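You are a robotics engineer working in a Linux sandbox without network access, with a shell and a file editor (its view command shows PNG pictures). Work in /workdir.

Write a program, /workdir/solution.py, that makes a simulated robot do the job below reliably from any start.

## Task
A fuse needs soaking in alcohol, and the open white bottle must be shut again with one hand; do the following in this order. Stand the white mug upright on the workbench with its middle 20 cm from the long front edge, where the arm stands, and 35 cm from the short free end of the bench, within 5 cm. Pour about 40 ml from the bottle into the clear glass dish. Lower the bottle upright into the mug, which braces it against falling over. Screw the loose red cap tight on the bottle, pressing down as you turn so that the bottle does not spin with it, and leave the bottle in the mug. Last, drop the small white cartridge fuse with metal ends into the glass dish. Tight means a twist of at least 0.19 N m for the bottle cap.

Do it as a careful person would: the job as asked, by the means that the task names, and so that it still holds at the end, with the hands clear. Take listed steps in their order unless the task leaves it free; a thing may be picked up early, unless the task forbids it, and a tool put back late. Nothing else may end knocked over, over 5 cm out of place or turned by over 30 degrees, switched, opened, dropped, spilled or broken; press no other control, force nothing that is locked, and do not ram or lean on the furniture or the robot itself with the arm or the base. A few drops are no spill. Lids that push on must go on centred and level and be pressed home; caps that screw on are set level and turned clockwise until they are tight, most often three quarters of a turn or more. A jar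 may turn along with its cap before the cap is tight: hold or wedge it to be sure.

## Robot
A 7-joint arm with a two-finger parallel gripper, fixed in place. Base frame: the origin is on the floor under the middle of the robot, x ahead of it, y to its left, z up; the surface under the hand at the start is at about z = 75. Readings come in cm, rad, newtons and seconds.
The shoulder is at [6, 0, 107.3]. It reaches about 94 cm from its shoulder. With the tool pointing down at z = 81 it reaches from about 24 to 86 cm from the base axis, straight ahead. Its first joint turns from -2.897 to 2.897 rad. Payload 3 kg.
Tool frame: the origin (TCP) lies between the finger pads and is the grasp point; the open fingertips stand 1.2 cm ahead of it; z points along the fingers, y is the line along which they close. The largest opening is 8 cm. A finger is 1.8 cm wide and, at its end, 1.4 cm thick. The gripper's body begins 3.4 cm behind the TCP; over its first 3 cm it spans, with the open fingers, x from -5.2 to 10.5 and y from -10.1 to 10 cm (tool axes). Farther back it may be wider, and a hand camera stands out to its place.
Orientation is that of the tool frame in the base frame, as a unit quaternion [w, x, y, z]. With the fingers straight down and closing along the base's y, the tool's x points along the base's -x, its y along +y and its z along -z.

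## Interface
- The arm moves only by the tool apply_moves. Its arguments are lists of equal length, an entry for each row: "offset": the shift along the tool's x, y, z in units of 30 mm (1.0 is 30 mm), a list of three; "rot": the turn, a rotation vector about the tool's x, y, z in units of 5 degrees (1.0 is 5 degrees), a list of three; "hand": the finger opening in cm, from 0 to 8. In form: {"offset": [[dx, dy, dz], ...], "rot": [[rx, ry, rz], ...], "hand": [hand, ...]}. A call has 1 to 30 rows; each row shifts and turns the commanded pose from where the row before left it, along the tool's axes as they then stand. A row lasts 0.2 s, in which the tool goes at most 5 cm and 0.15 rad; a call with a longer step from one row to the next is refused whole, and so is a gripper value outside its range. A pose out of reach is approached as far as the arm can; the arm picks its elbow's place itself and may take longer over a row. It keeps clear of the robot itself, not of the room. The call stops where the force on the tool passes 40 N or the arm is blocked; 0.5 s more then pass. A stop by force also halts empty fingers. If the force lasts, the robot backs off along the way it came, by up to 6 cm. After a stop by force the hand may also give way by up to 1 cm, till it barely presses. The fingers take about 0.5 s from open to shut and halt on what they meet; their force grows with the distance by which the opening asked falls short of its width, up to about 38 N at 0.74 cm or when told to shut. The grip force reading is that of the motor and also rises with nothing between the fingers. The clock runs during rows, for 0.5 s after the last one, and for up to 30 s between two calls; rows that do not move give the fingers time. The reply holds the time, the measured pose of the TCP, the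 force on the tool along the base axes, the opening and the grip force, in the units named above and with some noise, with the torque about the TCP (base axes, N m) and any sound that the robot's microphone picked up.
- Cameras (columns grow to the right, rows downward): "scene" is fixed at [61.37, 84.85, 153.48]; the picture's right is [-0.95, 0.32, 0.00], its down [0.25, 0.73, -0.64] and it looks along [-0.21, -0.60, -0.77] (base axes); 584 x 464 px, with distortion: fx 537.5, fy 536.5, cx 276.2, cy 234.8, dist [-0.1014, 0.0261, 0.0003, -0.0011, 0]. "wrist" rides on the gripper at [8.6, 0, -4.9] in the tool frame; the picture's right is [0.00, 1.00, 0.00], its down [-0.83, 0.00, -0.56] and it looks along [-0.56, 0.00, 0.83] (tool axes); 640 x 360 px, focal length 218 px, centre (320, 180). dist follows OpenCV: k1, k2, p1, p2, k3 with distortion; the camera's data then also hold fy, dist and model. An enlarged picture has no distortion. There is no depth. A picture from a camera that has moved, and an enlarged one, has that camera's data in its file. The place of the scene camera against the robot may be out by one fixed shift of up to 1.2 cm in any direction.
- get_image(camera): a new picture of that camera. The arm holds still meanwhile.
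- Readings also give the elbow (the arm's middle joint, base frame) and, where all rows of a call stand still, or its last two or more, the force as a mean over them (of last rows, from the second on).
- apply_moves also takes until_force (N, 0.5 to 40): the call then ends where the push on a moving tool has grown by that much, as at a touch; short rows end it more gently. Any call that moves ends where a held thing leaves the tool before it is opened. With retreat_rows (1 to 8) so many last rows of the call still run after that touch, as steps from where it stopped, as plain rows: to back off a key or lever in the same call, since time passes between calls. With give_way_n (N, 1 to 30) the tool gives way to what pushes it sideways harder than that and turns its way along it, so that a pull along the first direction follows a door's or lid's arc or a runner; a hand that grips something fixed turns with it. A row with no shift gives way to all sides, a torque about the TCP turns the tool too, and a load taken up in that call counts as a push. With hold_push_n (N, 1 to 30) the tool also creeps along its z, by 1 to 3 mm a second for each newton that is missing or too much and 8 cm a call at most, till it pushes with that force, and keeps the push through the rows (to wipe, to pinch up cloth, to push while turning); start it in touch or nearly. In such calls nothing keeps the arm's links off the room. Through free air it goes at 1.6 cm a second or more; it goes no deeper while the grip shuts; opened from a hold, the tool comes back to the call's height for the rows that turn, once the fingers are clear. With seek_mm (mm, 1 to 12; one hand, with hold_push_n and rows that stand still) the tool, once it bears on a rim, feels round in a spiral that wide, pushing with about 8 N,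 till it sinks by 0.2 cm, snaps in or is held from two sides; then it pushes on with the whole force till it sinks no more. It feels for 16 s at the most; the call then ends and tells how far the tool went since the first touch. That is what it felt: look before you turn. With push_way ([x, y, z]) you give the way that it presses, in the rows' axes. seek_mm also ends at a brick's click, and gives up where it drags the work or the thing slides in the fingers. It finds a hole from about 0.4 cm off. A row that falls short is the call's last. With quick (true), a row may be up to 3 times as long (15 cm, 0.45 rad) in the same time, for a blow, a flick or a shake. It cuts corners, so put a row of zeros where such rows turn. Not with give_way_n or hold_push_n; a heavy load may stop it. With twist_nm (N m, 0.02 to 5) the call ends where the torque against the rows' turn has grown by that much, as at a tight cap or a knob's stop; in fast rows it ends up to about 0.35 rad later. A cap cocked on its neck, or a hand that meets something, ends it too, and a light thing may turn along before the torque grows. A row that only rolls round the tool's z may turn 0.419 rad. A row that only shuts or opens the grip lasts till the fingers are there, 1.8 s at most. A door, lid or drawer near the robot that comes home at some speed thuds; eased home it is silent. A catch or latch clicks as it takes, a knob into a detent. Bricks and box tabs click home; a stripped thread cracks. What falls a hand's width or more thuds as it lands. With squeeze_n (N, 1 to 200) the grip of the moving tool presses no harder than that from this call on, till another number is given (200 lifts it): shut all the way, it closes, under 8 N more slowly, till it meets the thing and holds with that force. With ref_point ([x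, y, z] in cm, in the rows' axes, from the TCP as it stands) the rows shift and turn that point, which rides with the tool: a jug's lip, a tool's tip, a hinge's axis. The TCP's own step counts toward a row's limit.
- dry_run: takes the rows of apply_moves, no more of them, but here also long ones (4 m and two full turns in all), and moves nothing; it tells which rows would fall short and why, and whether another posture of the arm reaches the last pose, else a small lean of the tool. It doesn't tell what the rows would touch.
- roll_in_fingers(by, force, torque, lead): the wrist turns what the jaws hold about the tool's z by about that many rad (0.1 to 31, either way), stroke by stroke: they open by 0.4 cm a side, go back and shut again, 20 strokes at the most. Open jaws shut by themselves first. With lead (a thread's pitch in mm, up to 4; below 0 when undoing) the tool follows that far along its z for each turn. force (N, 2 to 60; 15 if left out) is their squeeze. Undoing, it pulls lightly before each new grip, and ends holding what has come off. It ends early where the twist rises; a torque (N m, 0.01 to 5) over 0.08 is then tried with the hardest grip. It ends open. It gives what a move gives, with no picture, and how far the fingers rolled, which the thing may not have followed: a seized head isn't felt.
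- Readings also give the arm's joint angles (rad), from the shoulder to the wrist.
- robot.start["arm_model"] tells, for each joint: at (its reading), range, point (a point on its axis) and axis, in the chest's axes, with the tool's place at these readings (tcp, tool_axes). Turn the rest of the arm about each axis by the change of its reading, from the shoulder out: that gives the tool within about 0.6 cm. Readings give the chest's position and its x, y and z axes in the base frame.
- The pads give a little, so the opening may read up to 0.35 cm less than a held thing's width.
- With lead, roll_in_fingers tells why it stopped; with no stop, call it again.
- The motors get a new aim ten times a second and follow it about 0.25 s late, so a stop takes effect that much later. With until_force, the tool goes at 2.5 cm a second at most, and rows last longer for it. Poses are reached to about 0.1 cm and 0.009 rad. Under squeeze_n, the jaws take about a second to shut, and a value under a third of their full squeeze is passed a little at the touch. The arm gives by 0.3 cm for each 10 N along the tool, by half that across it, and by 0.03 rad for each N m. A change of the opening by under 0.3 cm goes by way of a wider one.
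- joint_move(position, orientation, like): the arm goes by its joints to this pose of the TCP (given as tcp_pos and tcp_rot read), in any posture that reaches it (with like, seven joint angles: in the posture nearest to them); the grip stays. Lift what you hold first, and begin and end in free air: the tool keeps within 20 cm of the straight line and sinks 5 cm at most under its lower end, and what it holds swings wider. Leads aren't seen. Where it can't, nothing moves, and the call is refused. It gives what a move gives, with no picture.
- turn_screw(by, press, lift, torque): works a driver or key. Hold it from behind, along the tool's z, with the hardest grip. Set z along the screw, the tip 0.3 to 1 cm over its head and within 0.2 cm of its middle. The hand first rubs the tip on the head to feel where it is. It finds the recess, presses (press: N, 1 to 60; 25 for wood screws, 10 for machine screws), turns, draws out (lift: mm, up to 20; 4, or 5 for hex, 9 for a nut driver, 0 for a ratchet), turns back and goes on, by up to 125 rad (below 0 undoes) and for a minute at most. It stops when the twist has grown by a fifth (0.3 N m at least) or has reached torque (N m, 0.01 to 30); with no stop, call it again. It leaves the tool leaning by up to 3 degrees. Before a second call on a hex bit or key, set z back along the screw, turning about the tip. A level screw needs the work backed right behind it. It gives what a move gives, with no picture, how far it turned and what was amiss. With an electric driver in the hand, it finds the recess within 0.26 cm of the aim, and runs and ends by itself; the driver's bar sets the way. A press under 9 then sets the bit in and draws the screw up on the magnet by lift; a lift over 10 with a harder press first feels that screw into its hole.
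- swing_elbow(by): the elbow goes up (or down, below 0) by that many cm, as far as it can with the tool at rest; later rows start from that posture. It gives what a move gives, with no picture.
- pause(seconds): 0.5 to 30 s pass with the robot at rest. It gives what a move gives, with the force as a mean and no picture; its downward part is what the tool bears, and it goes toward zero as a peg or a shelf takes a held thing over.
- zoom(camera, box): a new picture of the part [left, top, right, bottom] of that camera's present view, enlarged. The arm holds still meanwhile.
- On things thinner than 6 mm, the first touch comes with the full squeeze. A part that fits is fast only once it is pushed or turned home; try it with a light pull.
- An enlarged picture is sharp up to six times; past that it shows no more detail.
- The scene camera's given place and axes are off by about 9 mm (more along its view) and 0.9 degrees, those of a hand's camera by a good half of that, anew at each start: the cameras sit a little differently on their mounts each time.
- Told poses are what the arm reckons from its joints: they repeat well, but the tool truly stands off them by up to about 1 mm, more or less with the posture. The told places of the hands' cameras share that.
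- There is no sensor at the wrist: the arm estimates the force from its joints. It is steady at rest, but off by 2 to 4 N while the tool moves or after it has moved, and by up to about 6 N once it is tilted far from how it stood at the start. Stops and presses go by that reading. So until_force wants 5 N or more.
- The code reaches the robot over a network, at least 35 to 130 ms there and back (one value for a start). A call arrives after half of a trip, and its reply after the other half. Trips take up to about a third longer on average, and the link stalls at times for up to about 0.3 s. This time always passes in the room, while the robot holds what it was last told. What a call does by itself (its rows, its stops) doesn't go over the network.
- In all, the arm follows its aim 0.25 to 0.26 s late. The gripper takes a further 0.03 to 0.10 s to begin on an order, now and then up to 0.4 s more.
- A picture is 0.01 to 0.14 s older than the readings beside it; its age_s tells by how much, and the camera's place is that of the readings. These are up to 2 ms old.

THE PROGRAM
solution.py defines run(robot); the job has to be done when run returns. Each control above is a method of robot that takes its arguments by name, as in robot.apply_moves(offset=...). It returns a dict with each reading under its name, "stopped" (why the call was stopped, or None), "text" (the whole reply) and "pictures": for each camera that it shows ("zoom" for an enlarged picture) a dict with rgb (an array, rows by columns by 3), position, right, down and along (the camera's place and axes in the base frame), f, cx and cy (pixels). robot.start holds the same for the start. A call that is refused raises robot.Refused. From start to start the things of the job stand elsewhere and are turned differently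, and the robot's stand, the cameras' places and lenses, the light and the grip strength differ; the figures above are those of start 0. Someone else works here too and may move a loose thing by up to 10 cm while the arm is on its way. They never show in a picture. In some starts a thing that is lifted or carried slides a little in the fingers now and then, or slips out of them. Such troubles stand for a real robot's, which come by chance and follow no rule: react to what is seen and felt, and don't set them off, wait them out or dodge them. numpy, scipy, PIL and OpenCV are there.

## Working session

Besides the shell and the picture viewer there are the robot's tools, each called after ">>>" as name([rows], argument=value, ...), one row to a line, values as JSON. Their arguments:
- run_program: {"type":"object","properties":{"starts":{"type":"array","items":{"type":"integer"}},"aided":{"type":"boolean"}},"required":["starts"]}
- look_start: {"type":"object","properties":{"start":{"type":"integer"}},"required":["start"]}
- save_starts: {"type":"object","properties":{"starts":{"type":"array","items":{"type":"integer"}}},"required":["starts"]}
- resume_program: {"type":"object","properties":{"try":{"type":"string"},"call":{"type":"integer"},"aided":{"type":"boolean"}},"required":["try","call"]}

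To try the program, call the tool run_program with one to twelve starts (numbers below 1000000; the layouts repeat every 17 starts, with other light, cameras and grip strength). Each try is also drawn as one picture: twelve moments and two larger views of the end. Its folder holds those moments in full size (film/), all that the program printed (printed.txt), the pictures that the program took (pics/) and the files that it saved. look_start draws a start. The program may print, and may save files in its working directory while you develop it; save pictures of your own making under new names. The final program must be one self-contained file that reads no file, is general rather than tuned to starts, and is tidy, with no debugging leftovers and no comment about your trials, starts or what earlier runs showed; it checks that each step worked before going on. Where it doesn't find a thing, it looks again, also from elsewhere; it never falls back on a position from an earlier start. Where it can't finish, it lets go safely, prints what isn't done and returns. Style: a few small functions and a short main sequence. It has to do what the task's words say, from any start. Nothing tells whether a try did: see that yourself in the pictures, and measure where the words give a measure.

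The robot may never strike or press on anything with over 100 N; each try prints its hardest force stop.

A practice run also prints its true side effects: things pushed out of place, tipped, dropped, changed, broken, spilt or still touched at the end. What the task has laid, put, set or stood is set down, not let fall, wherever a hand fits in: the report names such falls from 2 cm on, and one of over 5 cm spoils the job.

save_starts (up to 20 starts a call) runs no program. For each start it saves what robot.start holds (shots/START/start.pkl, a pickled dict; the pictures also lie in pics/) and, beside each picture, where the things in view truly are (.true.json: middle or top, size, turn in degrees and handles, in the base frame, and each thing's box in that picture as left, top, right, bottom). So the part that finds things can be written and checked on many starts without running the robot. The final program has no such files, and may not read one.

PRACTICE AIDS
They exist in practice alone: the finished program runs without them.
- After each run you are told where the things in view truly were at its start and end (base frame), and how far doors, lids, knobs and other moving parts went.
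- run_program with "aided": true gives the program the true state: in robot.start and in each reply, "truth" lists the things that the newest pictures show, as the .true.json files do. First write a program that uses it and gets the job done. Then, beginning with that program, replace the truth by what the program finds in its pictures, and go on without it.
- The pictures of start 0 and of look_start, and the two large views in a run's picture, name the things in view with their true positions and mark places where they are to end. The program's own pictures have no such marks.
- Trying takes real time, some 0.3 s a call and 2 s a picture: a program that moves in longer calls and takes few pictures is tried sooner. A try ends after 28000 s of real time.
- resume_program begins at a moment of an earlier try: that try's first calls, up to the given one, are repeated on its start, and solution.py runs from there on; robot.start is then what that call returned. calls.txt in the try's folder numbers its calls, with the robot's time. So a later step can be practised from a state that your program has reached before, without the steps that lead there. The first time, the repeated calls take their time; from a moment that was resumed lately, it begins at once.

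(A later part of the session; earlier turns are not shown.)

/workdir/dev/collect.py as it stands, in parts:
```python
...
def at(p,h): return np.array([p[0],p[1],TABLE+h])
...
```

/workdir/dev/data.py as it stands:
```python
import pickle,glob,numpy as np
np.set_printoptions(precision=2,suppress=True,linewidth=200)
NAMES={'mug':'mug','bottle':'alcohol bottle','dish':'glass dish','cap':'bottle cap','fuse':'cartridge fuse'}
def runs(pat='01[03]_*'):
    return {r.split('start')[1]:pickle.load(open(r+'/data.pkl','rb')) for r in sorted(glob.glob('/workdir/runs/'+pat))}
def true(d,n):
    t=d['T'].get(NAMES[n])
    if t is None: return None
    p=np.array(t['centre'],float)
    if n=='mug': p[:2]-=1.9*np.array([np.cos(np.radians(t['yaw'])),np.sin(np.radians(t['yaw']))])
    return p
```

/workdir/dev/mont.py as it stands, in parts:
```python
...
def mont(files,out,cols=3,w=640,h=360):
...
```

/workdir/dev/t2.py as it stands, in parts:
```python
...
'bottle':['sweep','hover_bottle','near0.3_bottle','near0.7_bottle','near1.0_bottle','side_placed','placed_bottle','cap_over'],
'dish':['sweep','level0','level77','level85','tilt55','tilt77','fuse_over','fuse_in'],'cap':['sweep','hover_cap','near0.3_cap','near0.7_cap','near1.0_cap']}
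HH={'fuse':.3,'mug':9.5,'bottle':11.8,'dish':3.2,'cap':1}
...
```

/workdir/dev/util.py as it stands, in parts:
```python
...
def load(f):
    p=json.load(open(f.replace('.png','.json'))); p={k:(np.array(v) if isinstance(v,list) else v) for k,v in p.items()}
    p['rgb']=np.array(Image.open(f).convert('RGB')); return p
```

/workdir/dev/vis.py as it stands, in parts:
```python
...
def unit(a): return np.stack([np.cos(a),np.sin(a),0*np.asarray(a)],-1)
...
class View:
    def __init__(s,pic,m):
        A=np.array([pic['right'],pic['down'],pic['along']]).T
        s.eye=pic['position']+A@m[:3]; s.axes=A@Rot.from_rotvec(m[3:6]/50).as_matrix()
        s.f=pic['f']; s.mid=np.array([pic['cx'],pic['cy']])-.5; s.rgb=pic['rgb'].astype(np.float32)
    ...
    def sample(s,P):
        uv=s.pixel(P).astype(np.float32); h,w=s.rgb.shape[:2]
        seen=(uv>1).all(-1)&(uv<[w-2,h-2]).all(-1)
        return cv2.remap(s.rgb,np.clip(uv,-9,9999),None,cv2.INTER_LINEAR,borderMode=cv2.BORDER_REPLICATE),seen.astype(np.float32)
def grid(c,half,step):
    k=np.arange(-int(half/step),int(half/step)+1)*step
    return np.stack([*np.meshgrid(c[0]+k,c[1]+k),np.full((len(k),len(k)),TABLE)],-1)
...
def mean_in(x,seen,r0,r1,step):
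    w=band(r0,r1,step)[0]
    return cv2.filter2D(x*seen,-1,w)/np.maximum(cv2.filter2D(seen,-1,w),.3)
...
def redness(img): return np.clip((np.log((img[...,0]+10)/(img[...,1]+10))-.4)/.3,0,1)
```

View /workdir/pics/m.png

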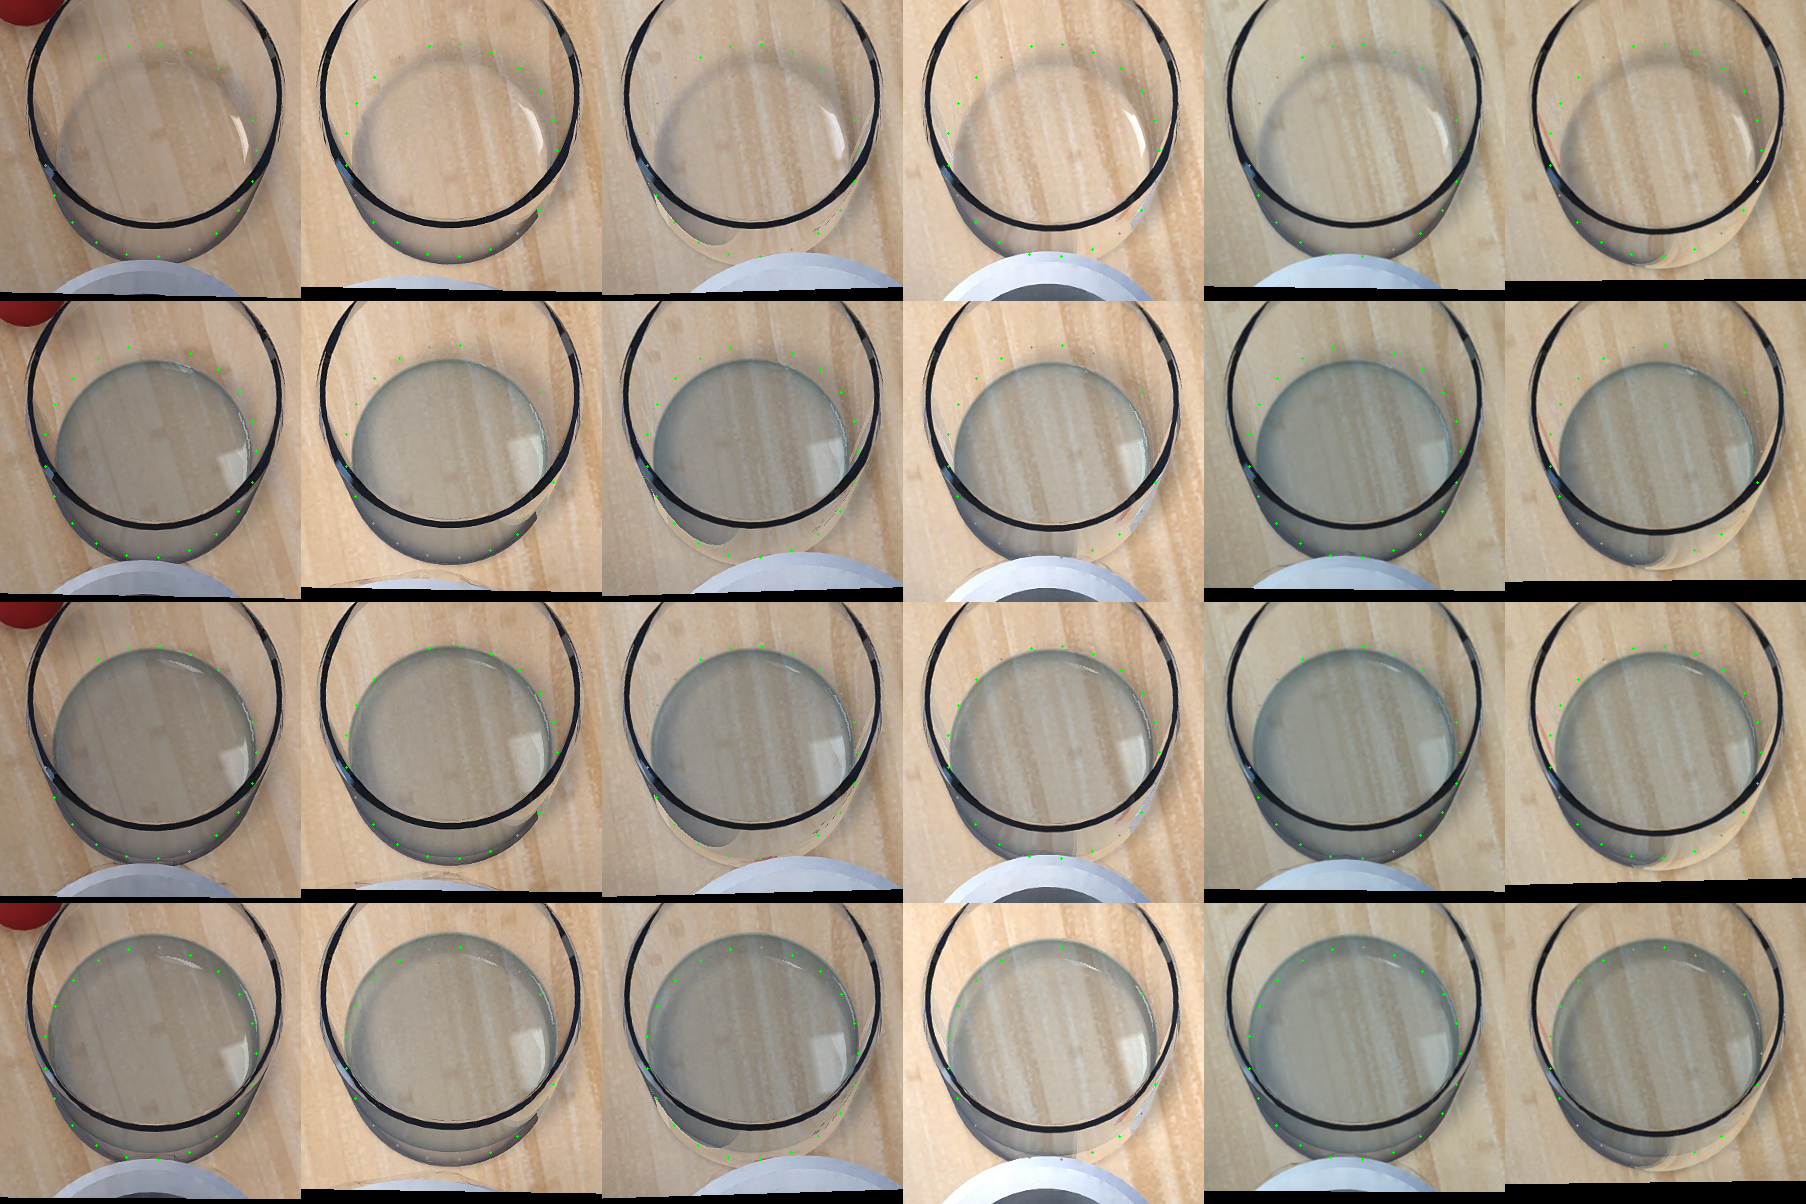

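```bash
cd /workdir/dev; cat > lev.py <<'E'
from data import *; from vis import *
from scipy.optimize import minimize
from scipy.ndimage import gaussian_filter
M=pickle.load(open('mounts.pkl','rb')); R=runs()
def rimfit(v,c):
    step=.02; G=grid(c,5,step); img,seen=v.sample(G+[0,0,3.2]); g=np.log(img.mean(-1)+25)
    line=np.clip(cv2.morphologyEx(g,cv2.MORPH_BLACKHAT,np.ones((25,25)))/.4,0,1)
    best=None
    for r in np.arange(3.95,4.2,.02):
        S=mean_in(line,seen,r-.06,r+.06,step); S[np.hypot(*(G-c)[...,:2].transpose(2,0,1))>.6]=0; i=S.argmax()
        if best is None or S.flat[i]>best[0]: best=(S.flat[i],r,G.reshape(-1,3)[i])
    return best
for s,D in R.items():
    row=[]
    for tag in ('level77z','level81z','level85z','fuse_inz'):
        d=[d for d in D if d['tag']==tag]
        if not d: continue
        d=d[-1]; v=View(d['pic'],M[s]); sc,rr,c=rimfit(v,true(d,'dish'))
        a=np.arctan2(*(c-v.eye)[1::-1])+np.linspace(-1.6,1.6,81)
        rs=np.arange(3.4,4.1,.01); hs=np.arange(.2,2.3,.01)
        def f(dr):
            P=c+(rs[:,None,None,None]+dr)*unit(a)+hs[None,:,None,None]*np.array([0,0,1.])
            img=v.sample(P.reshape(len(rs),-1,3))[0].reshape(len(rs),len(hs),len(a),3); return np.log(img[...,0]+10)
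        S=np.clip(f(.04)-f(-.04),-.1,.2).mean(-1); i,j=np.unravel_index(S.argmax(),S.shape)
        row.append('rim %.2f r %.2f h %.2f (%.2f) h@3.75 %.2f'%(rr,rs[i],hs[j],S.max(),hs[S[35].argmax()]))
    print(s,' | '.join(row))
E
time python3 lev.py
```

```text
12 rim 4.03 r 3.79 h 0.68 (0.20) h@3.75 0.76 | rim 4.01 r 3.78 h 1.28 (0.20) h@3.75 1.35 | rim 4.05 r 3.82 h 1.57 (0.20) h@3.75 1.69
2 rim 4.03 r 3.81 h 0.72 (0.20) h@3.75 0.87 | rim 4.03 r 3.80 h 1.35 (0.20) h@3.75 1.45 | rim 4.05 r 3.73 h 1.57 (0.20) h@3.75 1.54
1 rim 4.03 r 3.73 h 0.54 (0.20) h@3.75 0.50 | rim 4.01 r 3.72 h 1.08 (0.20) h@3.75 1.04 | rim 4.01 r 3.76 h 1.60 (0.20) h@3.75 1.63 | rim 4.05 r 3.84 h 1.63 (0.20) h@3.75 1.76
13 rim 4.11 r 3.74 h 0.43 (0.20) h@3.75 0.42 | rim 4.05 r 3.76 h 1.01 (0.20) h@3.75 1.03 | rim 4.05 r 3.73 h 1.56 (0.20) h@3.75 1.53 | rim 4.05 r 3.82 h 1.59 (0.20) h@3.75 1.70
14 rim 4.11 r 3.40 h 0.20 (0.03) h@3.75 0.46 | rim 4.11 r 3.74 h 0.90 (0.20) h@3.75 0.88 | rim 4.05 r 3.73 h 1.51 (0.20) h@3.75 1.47 | rim 4.07 r 3.80 h 1.63 (0.20) h@3.75 1.70
3 rim 4.03 r 3.67 h 0.62 (0.20) h@3.75 0.50 | rim 4.03 r 3.72 h 1.03 (0.20) h@3.75 1.00 | rim 4.01 r 3.71 h 1.68 (0.20) h@3.75 1.59 | rim 4.03 r 3.81 h 1.68 (0.20) h@3.75 1.78
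4 rim 4.03 r 3.44 h 1.03 (0.04) h@3.75 0.54 | rim 4.01 r 3.67 h 1.10 (0.20) h@3.75 0.96 | rim 4.01 r 3.70 h 1.57 (0.20) h@3.75 1.47 | rim 3.99 r 3.81 h 1.58 (0.18) h@3.75 1.72
5 rim 4.01 r 3.75 h 0.61 (0.19) h@3.75 0.61 | rim 4.03 r 3.73 h 0.66 (0.20) h@3.75 0.63 | rim 4.03 r 3.74 h 0.77 (0.19) h@3.75 0.76 | rim 4.03 r 3.78 h 0.84 (0.19) h@3.75 0.89
6 rim 4.09 r 3.74 h 0.46 (0.19) h@3.75 0.44 | rim 4.03 r 3.75 h 1.08 (0.20) h@3.75 1.08 | rim 4.03 r 3.76 h 1.46 (0.20) h@3.75 1.48 | rim 4.01 r 3.77 h 1.68 (0.20) h@3.75 1.71
7 rim 4.03 r 3.70 h 0.59 (0.19) h@3.75 0.50 | rim 4.03 r 3.71 h 1.08 (0.20) h@3.75 0.99 | rim 4.03 r 3.77 h 1.51 (0.20) h@3.75 1.55 | rim 4.03 r 3.82 h 1.63 (0.20) h@3.75 1.72
8 rim 4.03 r 3.73 h 0.59 (0.19) h@3.75 0.55 | rim 4.03 r 3.74 h 1.05 (0.20) h@3.75 1.04 | rim 4.03 r 3.77 h 1.56 (0.20) h@3.75 1.60 | rim 4.05 r 3.76 h 1.74 (0.17) h@3.75 1.76
9 rim 4.03 r 3.74 h 0.53 (0.20) h@3.75 0.52 | rim 4.03 r 3.70 h 1.09 (0.20) h@3.75 1.01 | rim 4.03 r 3.73 h 1.57 (0.20) h@3.75 1.54 | rim 4.05 r 3.78 h 1.68 (0.20) h@3.75 1.73
real	0m57.871s
user	0m52.940s
sys	0m3.754s
```

```bash
cd /workdir/dev; cat > t1.py <<'E'
from data import *; from vis import *; from mont import mont
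M=pickle.load(open('mounts.pkl','rb')); R=runs()
ims=[]
for s in ('1','7'):
  for tag in ('level85z','fuse_inz'):
    d=[d for d in R[s] if d['tag']==tag][-1]; im=d['pic']['rgb']; ims.append(cv2.resize(im[:,120:520],None,fx=2.3,fy=2.3,interpolation=cv2.INTER_CUBIC))
mont(ims,'../pics/m.png',2,920,828)
E
python3 t1.py
```

```text
(no output)
```

View /workdir/pics/m.png

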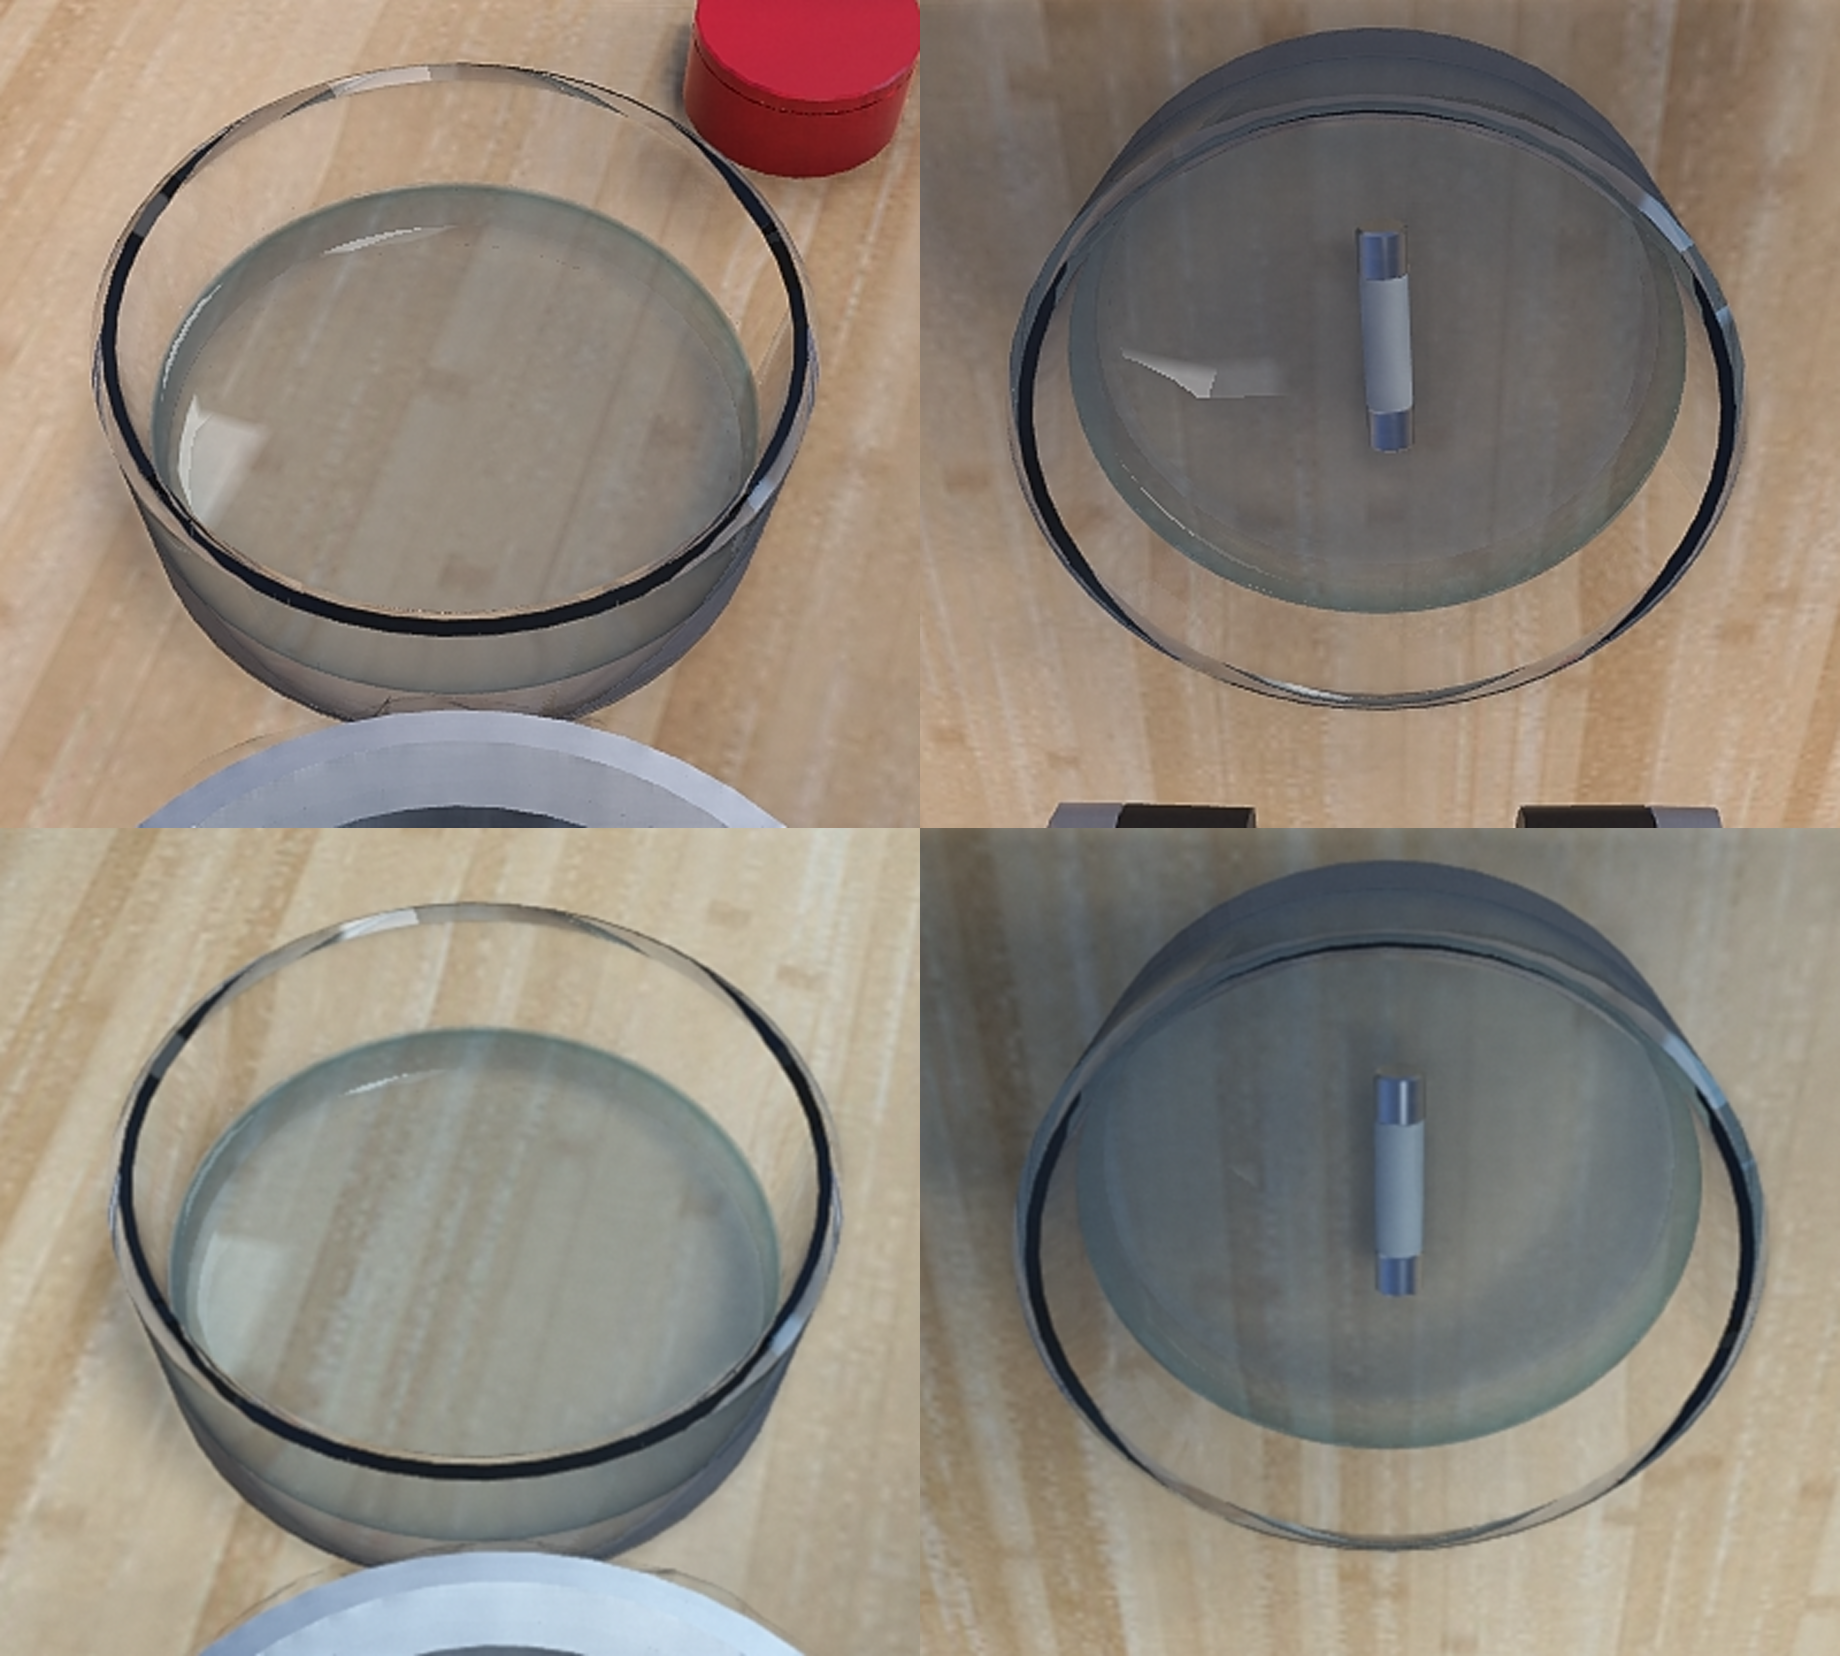

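```bash
cd /workdir/dev; cat > lev2.py <<'E'
from data import *; from vis import *
from scipy.optimize import least_squares
from scipy.ndimage import gaussian_filter1d
M=pickle.load(open('mounts.pkl','rb')); R=runs()
def edge(v,c,h,r0,w,span,kind):
    for it in range(3):
        a=np.arctan2(*(c-v.eye)[1::-1])+np.linspace(-span,span,121); rs=np.arange(r0-w,r0+w,.01)
        img=v.sample(at(c,h)+rs[:,None,None]*unit(a))[0]; g=np.log(img[...,0]+10)
        e=gaussian_filter1d(gaussian_filter1d(g,2.5,axis=0,order=1),1,axis=1)
        if kind=='liq': k=e.argmax(0)
        else:
            e=abs(e); ok=e>np.maximum(.25*e.max(0),.012); k=np.array([max([i for i in range(1,len(rs)-1) if ok[i,j] and e[i,j]>=e[i-1,j] and e[i,j]>=e[i+1,j]] or [0]) for j in range(len(a))])
        P=(c+rs[k][:,None]*unit(a))[:,:2]
        f=least_squares(lambda x:np.linalg.norm(P-x[:2],axis=1)-x[2],[c[0],c[1],r0],loss='cauchy',f_scale=.03)
        c=at(f.x,0); r0=f.x[2]; w=.2
    return at(c,h),r0,np.median(abs(f.fun))
for s,D in R.items():
    d=[[d for d in D if d['tag']==t] for t in ('level85z','fuse_inz')]
    if not d[1]: continue
    V=[View(x[-1]['pic'],M[s]) for x in d]; c=true(d[0][-1],'dish'); row=[]
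    for kind,h,r,w,span in (('liq',1.6 if s!='5' else .8,3.75,.3,1.45),('rim',3.2,4.15,.25,1.7)):
        E=[edge(v,at(c,0),h,r,w,span,kind) for v in V]
        def atH(v,e,H): k=(v.eye[2]-75-H)/(v.eye[2]-e[0][2]); return np.r_[(v.eye+(e[0]-v.eye)*k-c)[:2],e[1]*k]
        H=least_squares(lambda H:(atH(V[0],E[0],H[0])-atH(V[1],E[1],H[0]))[:2],[h]).x[0]
        Ht=[least_squares(lambda H:atH(v,e,H[0])[:2],[h]).x[0] for v,e in zip(V,E)]
        row.append('%s H %.2f r %.2f %.2f res %.3f | vs truth H %.2f %.2f'%(kind,H,atH(V[0],E[0],H)[2],atH(V[1],E[1],H)[2],E[0][2],*Ht))
    print(s,'ang %.0f'%np.degrees(abs(np.angle(complex(*(c-V[0].eye)[:2])/complex(*(c-V[1].eye)[:2])))),' || '.join(row))
E
time python3 lev2.py; grep -A12 '"glass dish"' ../shots/0/pics/*scene.true.json | head -30 | tr -d '\n' | cut -c1-600
```

```text
12 ang 172 liq H 1.62 r 3.71 3.80 res 0.000 | vs truth H 1.53 1.71 || rim H 3.50 r 3.95 3.96 res 0.011 | vs truth H 3.53 3.48
2 ang 177 liq H 1.58 r 3.76 3.75 res 0.010 | vs truth H 1.49 1.66 || rim H 3.46 r 3.98 3.98 res 0.011 | vs truth H 3.44 3.49
1 ang 162 liq H 1.70 r 3.73 3.82 res 0.010 | vs truth H 1.63 1.85 || rim H 3.39 r 4.02 4.11 res 0.011 | vs truth H 3.45 3.36
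13 ang 169 liq H 1.62 r 3.72 3.82 res 0.010 | vs truth H 1.69 1.52 || rim H 3.39 r 4.03 4.06 res 0.011 | vs truth H 3.55 3.17
14 ang 178 liq H 1.68 r 3.72 3.79 res 0.009 | vs truth H 1.59 1.79 || rim H 3.46 r 4.01 4.03 res 0.011 | vs truth H 3.52 3.39
3 ang 167 liq H 1.66 r 3.73 3.83 res 0.010 | vs truth H 1.62 1.72 || rim H 3.42 r 3.99 4.01 res 0.010 | vs truth H 3.46 3.37
4 ang 177 liq H 1.64 r 3.68 3.80 res 0.008 | vs truth H 1.56 1.74 || rim H 3.35 r 4.09 4.07 res 0.019 | vs truth H 3.35 3.35
5 ang 17 liq H 0.69 r 3.73 3.80 res 0.010 | vs truth H 0.87 1.01 || rim H 3.70 r 3.93 3.92 res 0.011 | vs truth H 3.49 3.39
6 ang 167 liq H 1.54 r 3.74 3.81 res 0.009 | vs truth H 1.42 1.68 || rim H 3.35 r 4.02 4.07 res 0.010 | vs truth H 3.37 3.31
7 ang 167 liq H 1.61 r 3.74 3.81 res 0.010 | vs truth H 1.58 1.65 || rim H 3.45 r 3.99 3.97 res 0.011 | vs truth H 3.50 3.38
8 ang 163 liq H 1.61 r 3.75 3.82 res 0.001 | vs truth H 1.43 1.82 || rim H 3.37 r 3.99 4.03 res 0.011 | vs truth H 3.35 3.40
9 ang 172 liq H 1.63 r 3.75 3.81 res 0.009 | vs truth H 1.63 1.63 || rim H 3.41 r 4.00 3.99 res 0.011 | vs truth H 3.51 3.31
{"time_s": 0.0, "things": [{"name": "mug", "centre": [68.0, 27.9, 79.7], "size": [11.6, 7.8, 9.5], "yaw": -56.0, "tilt": 0, "foot_top_z": [75.0, 84.5], "handles": [[71.0, 23.4, 80.5]], "box": [109, 244, 169, 311]}, {"name": "workbench top", "top": [80.6, 45.3, 75.0], "size": [80.0, 172.0], "yaw": -135.0}, {"name": "alcohol bottle", "centre": [49.4, 50.3, 80.9], "size": [5.6, 5.6, 11.8], "yaw": -127.0, "tilt": 0, "foot_top_z": [75.0, 86.8], "box": [261, 324, 299, 383]}, {"name": "glass dish", "centre": [52.3, 31.5, 76.6], "size": [8.4, 8.2, 3.2], "yaw": -153.0, "tilt": 0, "foot_top_z": [75.0, 7
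real	0m1.822s
user	0m1.375s
sys	0m0.466s
```

```bash
cd /workdir/dev; sed -i '/^for s,D in R.items/,$d' lev2.py; cat > lev3.py <<'E'
from lev2 import *
for t in ('back55','level85','level85z','fuse_over','fuse_in','fuse_inz'):
  o=[]
  for s,D in R.items():
    d=[d for d in D if d['tag']==t]
    if not d or s=='5': continue
    v=View(d[-1]['pic'],M[s]); c=true(d[-1],'dish')
    e=edge(v,at(c,0),1.6,3.75,.3,1.2,'liq'); u=(c-v.eye)[:2]; D_=np.linalg.norm(u); u/=D_
    far=(e[0]-c)[:2]@u+e[1]; Hc=v.eye[2]-75
    H=Hc-(Hc-1.6)*(D_+3.77)/(D_+far)
    o.append((H,e[1],(e[0]-c)[:2]@u,D_,Hc))
  o=np.array(o); print(t,'far-edge H(r=3.77)',o[:,0],'med r,offset,dist,Hc',np.median(o[:,1:],0))
E
python3 lev3.py
```

```text
back55 far-edge H(r=3.77) [1.38 1.58 1.5  1.29 1.37 1.42 1.42 1.49 1.43 1.84 1.34] med r,offset,dist,Hc [ 3.71 -0.02  1.61 14.54]
level85 far-edge H(r=3.77) [1.48 1.5  1.6  1.62 1.55 1.59 1.48 1.41 1.55 1.44 1.6 ] med r,offset,dist,Hc [ 3.75 -0.04 12.59 18.47]
level85z far-edge H(r=3.77) [1.47 1.5  1.6  1.62 1.55 1.6  1.48 1.41 1.56 1.45 1.61] med r,offset,dist,Hc [ 3.74 -0.02 12.59 18.46]
fuse_over far-edge H(r=3.77) [1.44 1.54 1.58 1.38 1.49 1.48 1.44 1.47 1.4  1.59 1.4 ] med r,offset,dist,Hc [ 3.72 -0.06  8.44 14.02]
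fuse_in far-edge H(r=3.77) [1.69 1.62 1.84 1.62 1.77 1.75 1.72 1.65 1.69 1.78 1.68] med r,offset,dist,Hc [ 3.82  0.05  8.44 15.03]
fuse_inz far-edge H(r=3.77) [1.72 1.61 1.86 1.61 1.77 1.76 1.74 1.68 1.69 1.81 1.67] med r,offset,dist,Hc [ 3.82  0.06  8.44 15.02]
```

```bash
cd /workdir/dev
cat > p1_see.py <<'E'
"""Soaks a fuse in alcohol and shuts the bottle again, guided by the wrist camera.

Lengths are in cm and angles in rad. Heights count from the bench top.
"""
import itertools

import cv2
import numpy as np
from scipy.optimize import least_squares
from scipy.spatial.transform import Rotation

BENCH = 75.0
UP = np.array([0.0, 0.0, 1.0])
RADIUS = {'mug': 3.9, 'bottle': 2.8, 'dish': 4.2, 'cap': 1.65, 'fuse': 1.6}
HEIGHT = {'mug': 9.5, 'bottle': 11.8, 'dish': 3.3, 'cap': 1.5, 'fuse': 0.6}
MUG_FLOOR, DISH_FLOOR, DISH_BORE, SHOULDER = 0.7, 0.4, 3.75, 8.2


class Setback(Exception):
    """Something went wrong that another attempt may mend."""


def unit(angle):
    return np.stack([np.cos(angle), np.sin(angle), np.zeros_like(angle)], -1)


def bearing(vector):
    return np.arctan2(vector[1], vector[0])


def wrap(angle):
    return (angle + np.pi) % (2 * np.pi) - np.pi


def at(point, height):
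    return np.array([point[0], point[1], BENCH + height])


def apart(a, b):
    return np.linalg.norm((a - b)[..., :2], axis=-1)


def ramp(value, low, high):
    return np.clip((value - low) / (high - low), 0, 1)


# ---------------------------------------------------------------- pictures

class View:
    """A wrist picture; mount is the shift and turn by which its camera is off its told place."""

    def __init__(self, picture, mount):
        axes = np.array([picture['right'], picture['down'], picture['along']]).T
        self.eye = picture['position'] + axes @ mount[:3]
        self.axes = axes @ Rotation.from_rotvec(mount[3:], degrees=True).as_matrix()
        self.rgb, self.focal = picture['rgb'], picture['f']
        self.middle = np.array([picture['cx'], picture['cy']]) - 0.5

    def pixels(self, points):
        local = (points - self.eye) @ self.axes
        return self.middle + self.focal * local[..., :2] / np.maximum(local[..., 2:], 0.01)

    def on_bench(self, pixels):
        rays = np.c_[(pixels - self.middle) / self.focal, np.ones(len(pixels))] @ self.axes.T
        return self.eye + rays * (BENCH - self.eye[2]) / rays[:, 2:]


class Patch:
    """What a view shows at a grid of points: log brightness, blueness and redness."""

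    def __init__(self, view, points):
        pixels = np.clip(view.pixels(points), -9, 9999).astype(np.float32)
        inside = (pixels > 1) & (pixels < np.array(view.rgb.shape[1::-1]) - 2)
        self.seen = inside.all(-1).astype(np.float32)
        self.step = apart(points[0, 0], points[0, 1])
        self.log = np.log(20 + cv2.remap(view.rgb.astype(np.float32), pixels, None, cv2.INTER_LINEAR,
                                         borderMode=cv2.BORDER_REPLICATE))
        self.light = self.log.mean(-1)
        self.blue = self.log[..., 2] - self.log[..., 0]
        self.red = self.log[..., 0] - self.log[..., 1]

    def ring(self, inner, outer):
        span = int(outer / self.step) + 2
        y, x = np.mgrid[-span:span + 1, -span:span + 1] * self.step
        weight = ramp(np.minimum(np.hypot(x, y) - inner, outer - np.hypot(x, y)), -self.step, 0)
        return weight / weight.sum(), np.arctan2(y, x)

    def gather(self, values, kernel):
        return cv2.filter2D((values * self.seen).astype(np.float32), -1, kernel)

    def mean(self, values, inner, outer):
        """The mean of the values over a ring about each point."""
        weight, _ = self.ring(inner, outer)
        return self.gather(values, weight) / np.maximum(self.gather(1, weight), 0.3)

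    def roundness(self, inner, outer, faint=0.03):
        """How far, up to 1, the edges in a ring about each point run round that point."""
        dy, dx = np.gradient(cv2.GaussianBlur(self.log, None, 0.7), axis=(0, 1))
        xx, yy, xy = (dx * dx).mean(-1), (dy * dy).mean(-1), (dx * dy).mean(-1)
        strength = xx + yy + faint ** 2
        weight, angle = self.ring(inner, outer)
        agreement = (self.gather((xx - yy) / strength, weight * np.cos(2 * angle))
                     + self.gather(2 * xy / strength, weight * np.sin(2 * angle)))
        return agreement / np.maximum(self.gather(1, weight), 0.7)


def grid(centre, half, step):
    ticks = np.arange(-int(half / step), int(half / step) + 1) * step
    return centre + np.stack([*np.meshgrid(ticks, ticks), np.zeros((len(ticks),) * 2)], -1)


def mug_look(patch):
    """A grey rim round a darker hollow."""
    hollow = patch.mean(patch.light, 3.65, 3.7) - patch.mean(patch.light, 2, 3.1)
    grey = patch.mean(ramp(patch.blue, -0.24, -0.1), 2.5, 3.7)
    return patch.roundness(3.45, 3.9, 0.02) * ramp(hollow, 0, 0.1) * grey


def bottle_look(patch):
    """A small white rim round a dark mouth."""
    hollow = patch.mean(patch.light, 1.15, 1.15) - patch.mean(patch.light, 0, 0.8)
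    white = patch.mean(ramp(patch.blue, -0.24, -0.1) * (patch.light > np.log(80)), 1.15, 1.15)
    return patch.roundness(1, 1) * ramp(hollow, 0, 0.15) * white


def shoulder_look(patch):
    """The outline of the bottle's body."""
    return patch.roundness(2.75, 2.85)


def dish_look(patch):
    """A thin dark ring with little inside it."""
    width = np.ones((int(0.3 / patch.step) * 2 + 1,) * 2)
    line = ramp(cv2.morphologyEx(patch.light, cv2.MORPH_BLACKHAT, width), 0, 0.2)
    return patch.roundness(3.9, 4.2) * ramp(patch.mean(line, 4, 4.1) - patch.mean(line, 0, 3.4), 0, 0.5)


def cap_look(patch):
    """A red disc with no red round it."""
    red = ramp(patch.red, 0.35, 0.6)
    return patch.mean(red, 0, 1.65) - 2 * patch.mean(red, 2.8, 3.3)


def bar_scores(patch):
    """For each of 24 directions, how much a short light bar is bluer than all round it."""
    blue, light = (cv2.GaussianBlur(values, None, 0.12 / patch.step) for values in (patch.blue, patch.light))
    for angle in np.arange(24) * np.pi / 24:
        def shifted(values, along, across):
            x, y, _ = (along * unit(angle) + across * unit(angle + np.pi / 2)) / patch.step
            return cv2.warpAffine(values, np.float32([[1, 0, -x], [0, 1, -y]]), values.shape[::-1],
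                                  borderMode=cv2.BORDER_REPLICATE)
        contrast = [shifted(blue, x, 0) - np.maximum(shifted(blue, x, -0.75), shifted(blue, x, 0.75))
                    for x in (-1.2, -0.4, 0.4, 1.2)]
        contrast += [shifted(blue, 1.25 * end, 0) - shifted(blue, 2.2 * end, 0) for end in (-1, 1)]
        least = np.min(contrast, 0)
        white = ramp(light - np.maximum(shifted(light, 0, -0.75), shifted(light, 0, 0.75)), -0.45, -0.2)
        yield np.minimum(least + np.mean(contrast, 0), 6 * least) * white * patch.seen


def fuse_look(patch):
    return np.max(list(bar_scores(patch)), 0)


# The score of each thing, the height where it shows, the grid step and the least score that counts.
LOOKS = {'mug': (mug_look, 9.4, 0.15, 0.55), 'bottle': (bottle_look, 11.8, 0.08, 0.75),
         'dish': (dish_look, 3.2, 0.11, 0.4), 'cap': (cap_look, 0.8, 0.1, 0.65),
         'fuse': (fuse_look, 0.35, 0.1, 0.35), 'shoulder': (shoulder_look, SHOULDER, 0.08, 0.3)}


def sightings(view, name, near, reach, lift=0.0, allowed=None):
    """The likeliest places of a thing, best first, each with its score over the least that counts."""
    look, height, step, least = LOOKS[name]
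    points = grid(at(near, height + lift), reach + 4.5, step)
    score = look(Patch(view, points)) * (apart(points, near) < reach) / least
    if allowed:
        score *= allowed(points)
    while score.max() > 0:
        around = apart(points, points.reshape(-1, 3)[score.argmax()])
        weight = np.maximum(score - 0.85 * score.max(), 0) * (around < 0.8)
        yield at(np.average(points, (0, 1), np.repeat(weight[..., None], 3, -1)), 0), score.max()
        score[around < 2.5] = 0


def sighting(view, name, near, reach, lift=0.0):
    return next(sightings(view, name, near, reach, lift), (near, 0.0))


def fuse_direction(view, fuse):
    patch = Patch(view, grid(at(fuse, 0.35), 2.6, 0.1))
    return np.argmax([score[23:30, 23:30].max() for score in bar_scores(patch)]) * np.pi / 24


def handle_direction(view, mug):
    """The direction in which a narrow grey arc stands out from the mug."""
    angles = np.radians(np.arange(0, 360, 4))
    arc = np.concatenate([mug + out * unit(angles)[None] + up * UP
                          for out, up in ((5, 7.8), (5.8, 7.6), (6.6, 7), (7.2, 6), (7.2, 4.8), (6.8, 3.5))])
    middle, left, right = (np.minimum(Patch(view, arc + side * unit(angles + np.pi / 2)).blue, 0)
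                           for side in (0, -1.4, 1.4))
    return angles[(middle - np.maximum(left, right) + (middle - np.minimum(left, right)) / 4).sum(0).argmax()]


def millilitres(view, dish):
    """What the dish holds, by the height of the liquid's dark edge on the far wall."""
    angles = bearing(dish - view.eye) + np.linspace(-1, 1, 41)
    heights = np.arange(0.2, 2.8, 0.02)
    wall = Patch(view, dish + DISH_BORE * unit(angles) + heights[:, None, None] * UP).log[..., 0]
    edge = np.median(np.gradient(cv2.GaussianBlur(wall, None, 1.5), axis=0), 1)
    if edge.max() < 0.015:
        return 0.0
    return max(np.pi * DISH_BORE ** 2 * (heights[edge.argmax()] - DISH_FLOOR), 1.0)


def calibrate(pictures):
    """The camera mount under which the marks on the wood fall on the same places in all pictures."""
    sift, told = cv2.SIFT_create(1500, contrastThreshold=0.01, enable_precise_upscale=True), np.zeros(6)
    marks, pairs = [], []
    for picture in pictures:
        wood = cv2.dilate(is_wood(Patch(View(picture, told), pixel_grid(picture))).astype(np.uint8), np.ones((5, 5)))
    return told


def is_wood(patch):
    return (patch.blue < -0.05) & (patch.light > np.log(120))


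class Bench:
    """The front edge and the free end of the bench, found where wood gives way to the floor."""

    def __init__(self, views):
        self.views = views
        angles, radii = np.radians(np.arange(-180, 180)), np.arange(25, 100, 0.25)
        rays = BENCH * UP + radii[:, None, None] * unit(angles)
        wood, bare = self.cover(rays)
        first = wood.argmax(0)
        edge = np.array([rays[row, ray] for ray, row in enumerate(first) if row > 12 and bare[row - 12, ray]])
        if len(edge) < 20:
            raise Setback('the front edge of the bench is not in sight')
        counts = [(np.count_nonzero(abs(edge @ unit(angle) - front) < 0.7), angle, front)
                  for angle in np.radians(np.arange(-180, 180, 0.5)) for front in np.percentile(edge @ unit(angle), (20, 50, 80))]
        _, angle, front = max(count for count in counts if count[2] > 0)
        self.inward, self.along, self.front = unit(angle), unit(angle + np.pi / 2), front

    def cover(self, points):
        """Which points show wood, and which are in sight and don't."""
        patches = [Patch(view, points) for view in self.views]
        clear = [patch.seen * (view.pixels(points)[..., 1] < FINGER_ROW) for patch, view in zip(patches, self.views)]
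        wood = np.sum([is_wood(patch) * seen for patch, seen in zip(patches, clear)], 0) > 0
        return wood, ~wood & (np.sum(clear, 0) > 0)

    def point(self, along, depth):
        return BENCH * UP + np.multiply.outer(along, self.along) + np.multiply.outer(self.front + depth, self.inward)

    def depth(self, points):
        return points @ self.inward - self.front

    def free_end(self):
        """How far along the front edge the nearer open end lies, or None."""
        ends = []
        for way in (1, -1):
            alongs = way * np.arange(0, 130, 0.25)
            wood, bare = (cells.mean(0) for cells in self.cover(self.point(*np.meshgrid(alongs, np.arange(3, 30)))))
            last = np.flatnonzero(wood > 0.3 * (wood + bare))[-1:]
            ends += [alongs[i] for i in last if i + 40 < len(alongs) and bare[i + 8:i + 40].mean() > 0.4]
        return min(ends, key=abs, default=None)


FINGER_ROW = 225
E
cat > t3.py <<'E'
from data import *; from p1_see import *; import sys,time
M=pickle.load(open('mounts.pkl','rb')); R=runs()
for s,D in R.items():
    m=M[s].copy(); m[3:]*=57.296/50
    V=lambda t:[(View(d['pic'],m),d) for d in D if d['tag']==t]
    t0=time.time(); b=Bench([v for v,_ in V('sweep')]); e=b.free_end(); t0=time.time()-t0
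    w=D[1]['T']['workbench top']; f=unit(np.radians(w['yaw'])); goal=at(np.array(w['top'])+21*f+52*np.array([f[1],-f[0],0]),0)
    g=b.point(e-35*np.sign(e),20)
    hd=[int(np.degrees(wrap(handle_direction(v,at(true(d,'mug'),0))-np.radians(d['T']['mug']['yaw'])))) for v,d in V('sweep')+V('hover_mug')+V('placed_mug') if Patch(v,grid(at(true(d,'mug'),7),7,1)).seen.all()]
    ml=[]
    for t in ('level0z','level77z','level81z','level85z'):
        v,d=V(t)[-1]; c,sc=sighting(v,'dish',true(d,'dish'),1.5); ml.append(millilitres(v,c))
    hold=[]
    for t in ('side_grip','side_lift','level0','level77','level81','level85'):
        v,d=V(t)[-1]; lift=d['p'][2]-75-6.2; o=[]
        for n in ('bottle','shoulder'):
            c,sc=sighting(v,n,d['p'],1.6,lift); A=unit(np.arctan2(-d['R'][0,1],d['R'][1,1])); o+=[(c-d['p'])@A,sc]
        hold.append('%.2f(%.1f) %.2f(%.1f)'%tuple(o))
    print(s,'%.1fs'%t0,'goal err',(g-goal)[:2],'handle',hd,'ml',np.array(ml),'\n    ',' | '.join(hold))
E
time python3 t3.py
```

```text
Traceback (most recent call last):
  File "/workdir/dev/t3.py", line 8, in <module>
    g=b.point(e-35*np.sign(e),20)
                   ~~~~~~~^^^
TypeError: '<' not supported between instances of 'NoneType' and 'int'

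real	0m1.663s
user	0m0.836s
sys	0m0.847s
```

```bash
cd /workdir/dev; cat > t4.py <<'E'
from data import *; from p1_see import *; from mont import mont
M=pickle.load(open('mounts.pkl','rb')); R=runs(); ims=[]
for s in ('12','2','13','6'):
    D=R[s]; m=M[s].copy(); m[3:]*=57.296/50
    b=Bench([View(d['pic'],m) for d in D if d['tag']=='sweep']); print(s,b.inward,b.front,b.free_end())
    w,bare=b.cover(b.point(*np.meshgrid(np.arange(-130,130,.4),np.arange(-50,90,.4))))
    ims.append((np.dstack([w,w,bare])*255).astype(np.uint8))
mont(ims,'../pics/m.png',2,650,350)
E
python3 t4.py
```

```text
12 [0.72 0.69 0.  ] 52.346633296066614 None
2 [1.   0.01 0.  ] 47.55868827010164 None
13 [0.72 0.69 0.  ] 52.27677313044143 None
6 [1.   0.01 0.  ] 47.451295967083254 None
```

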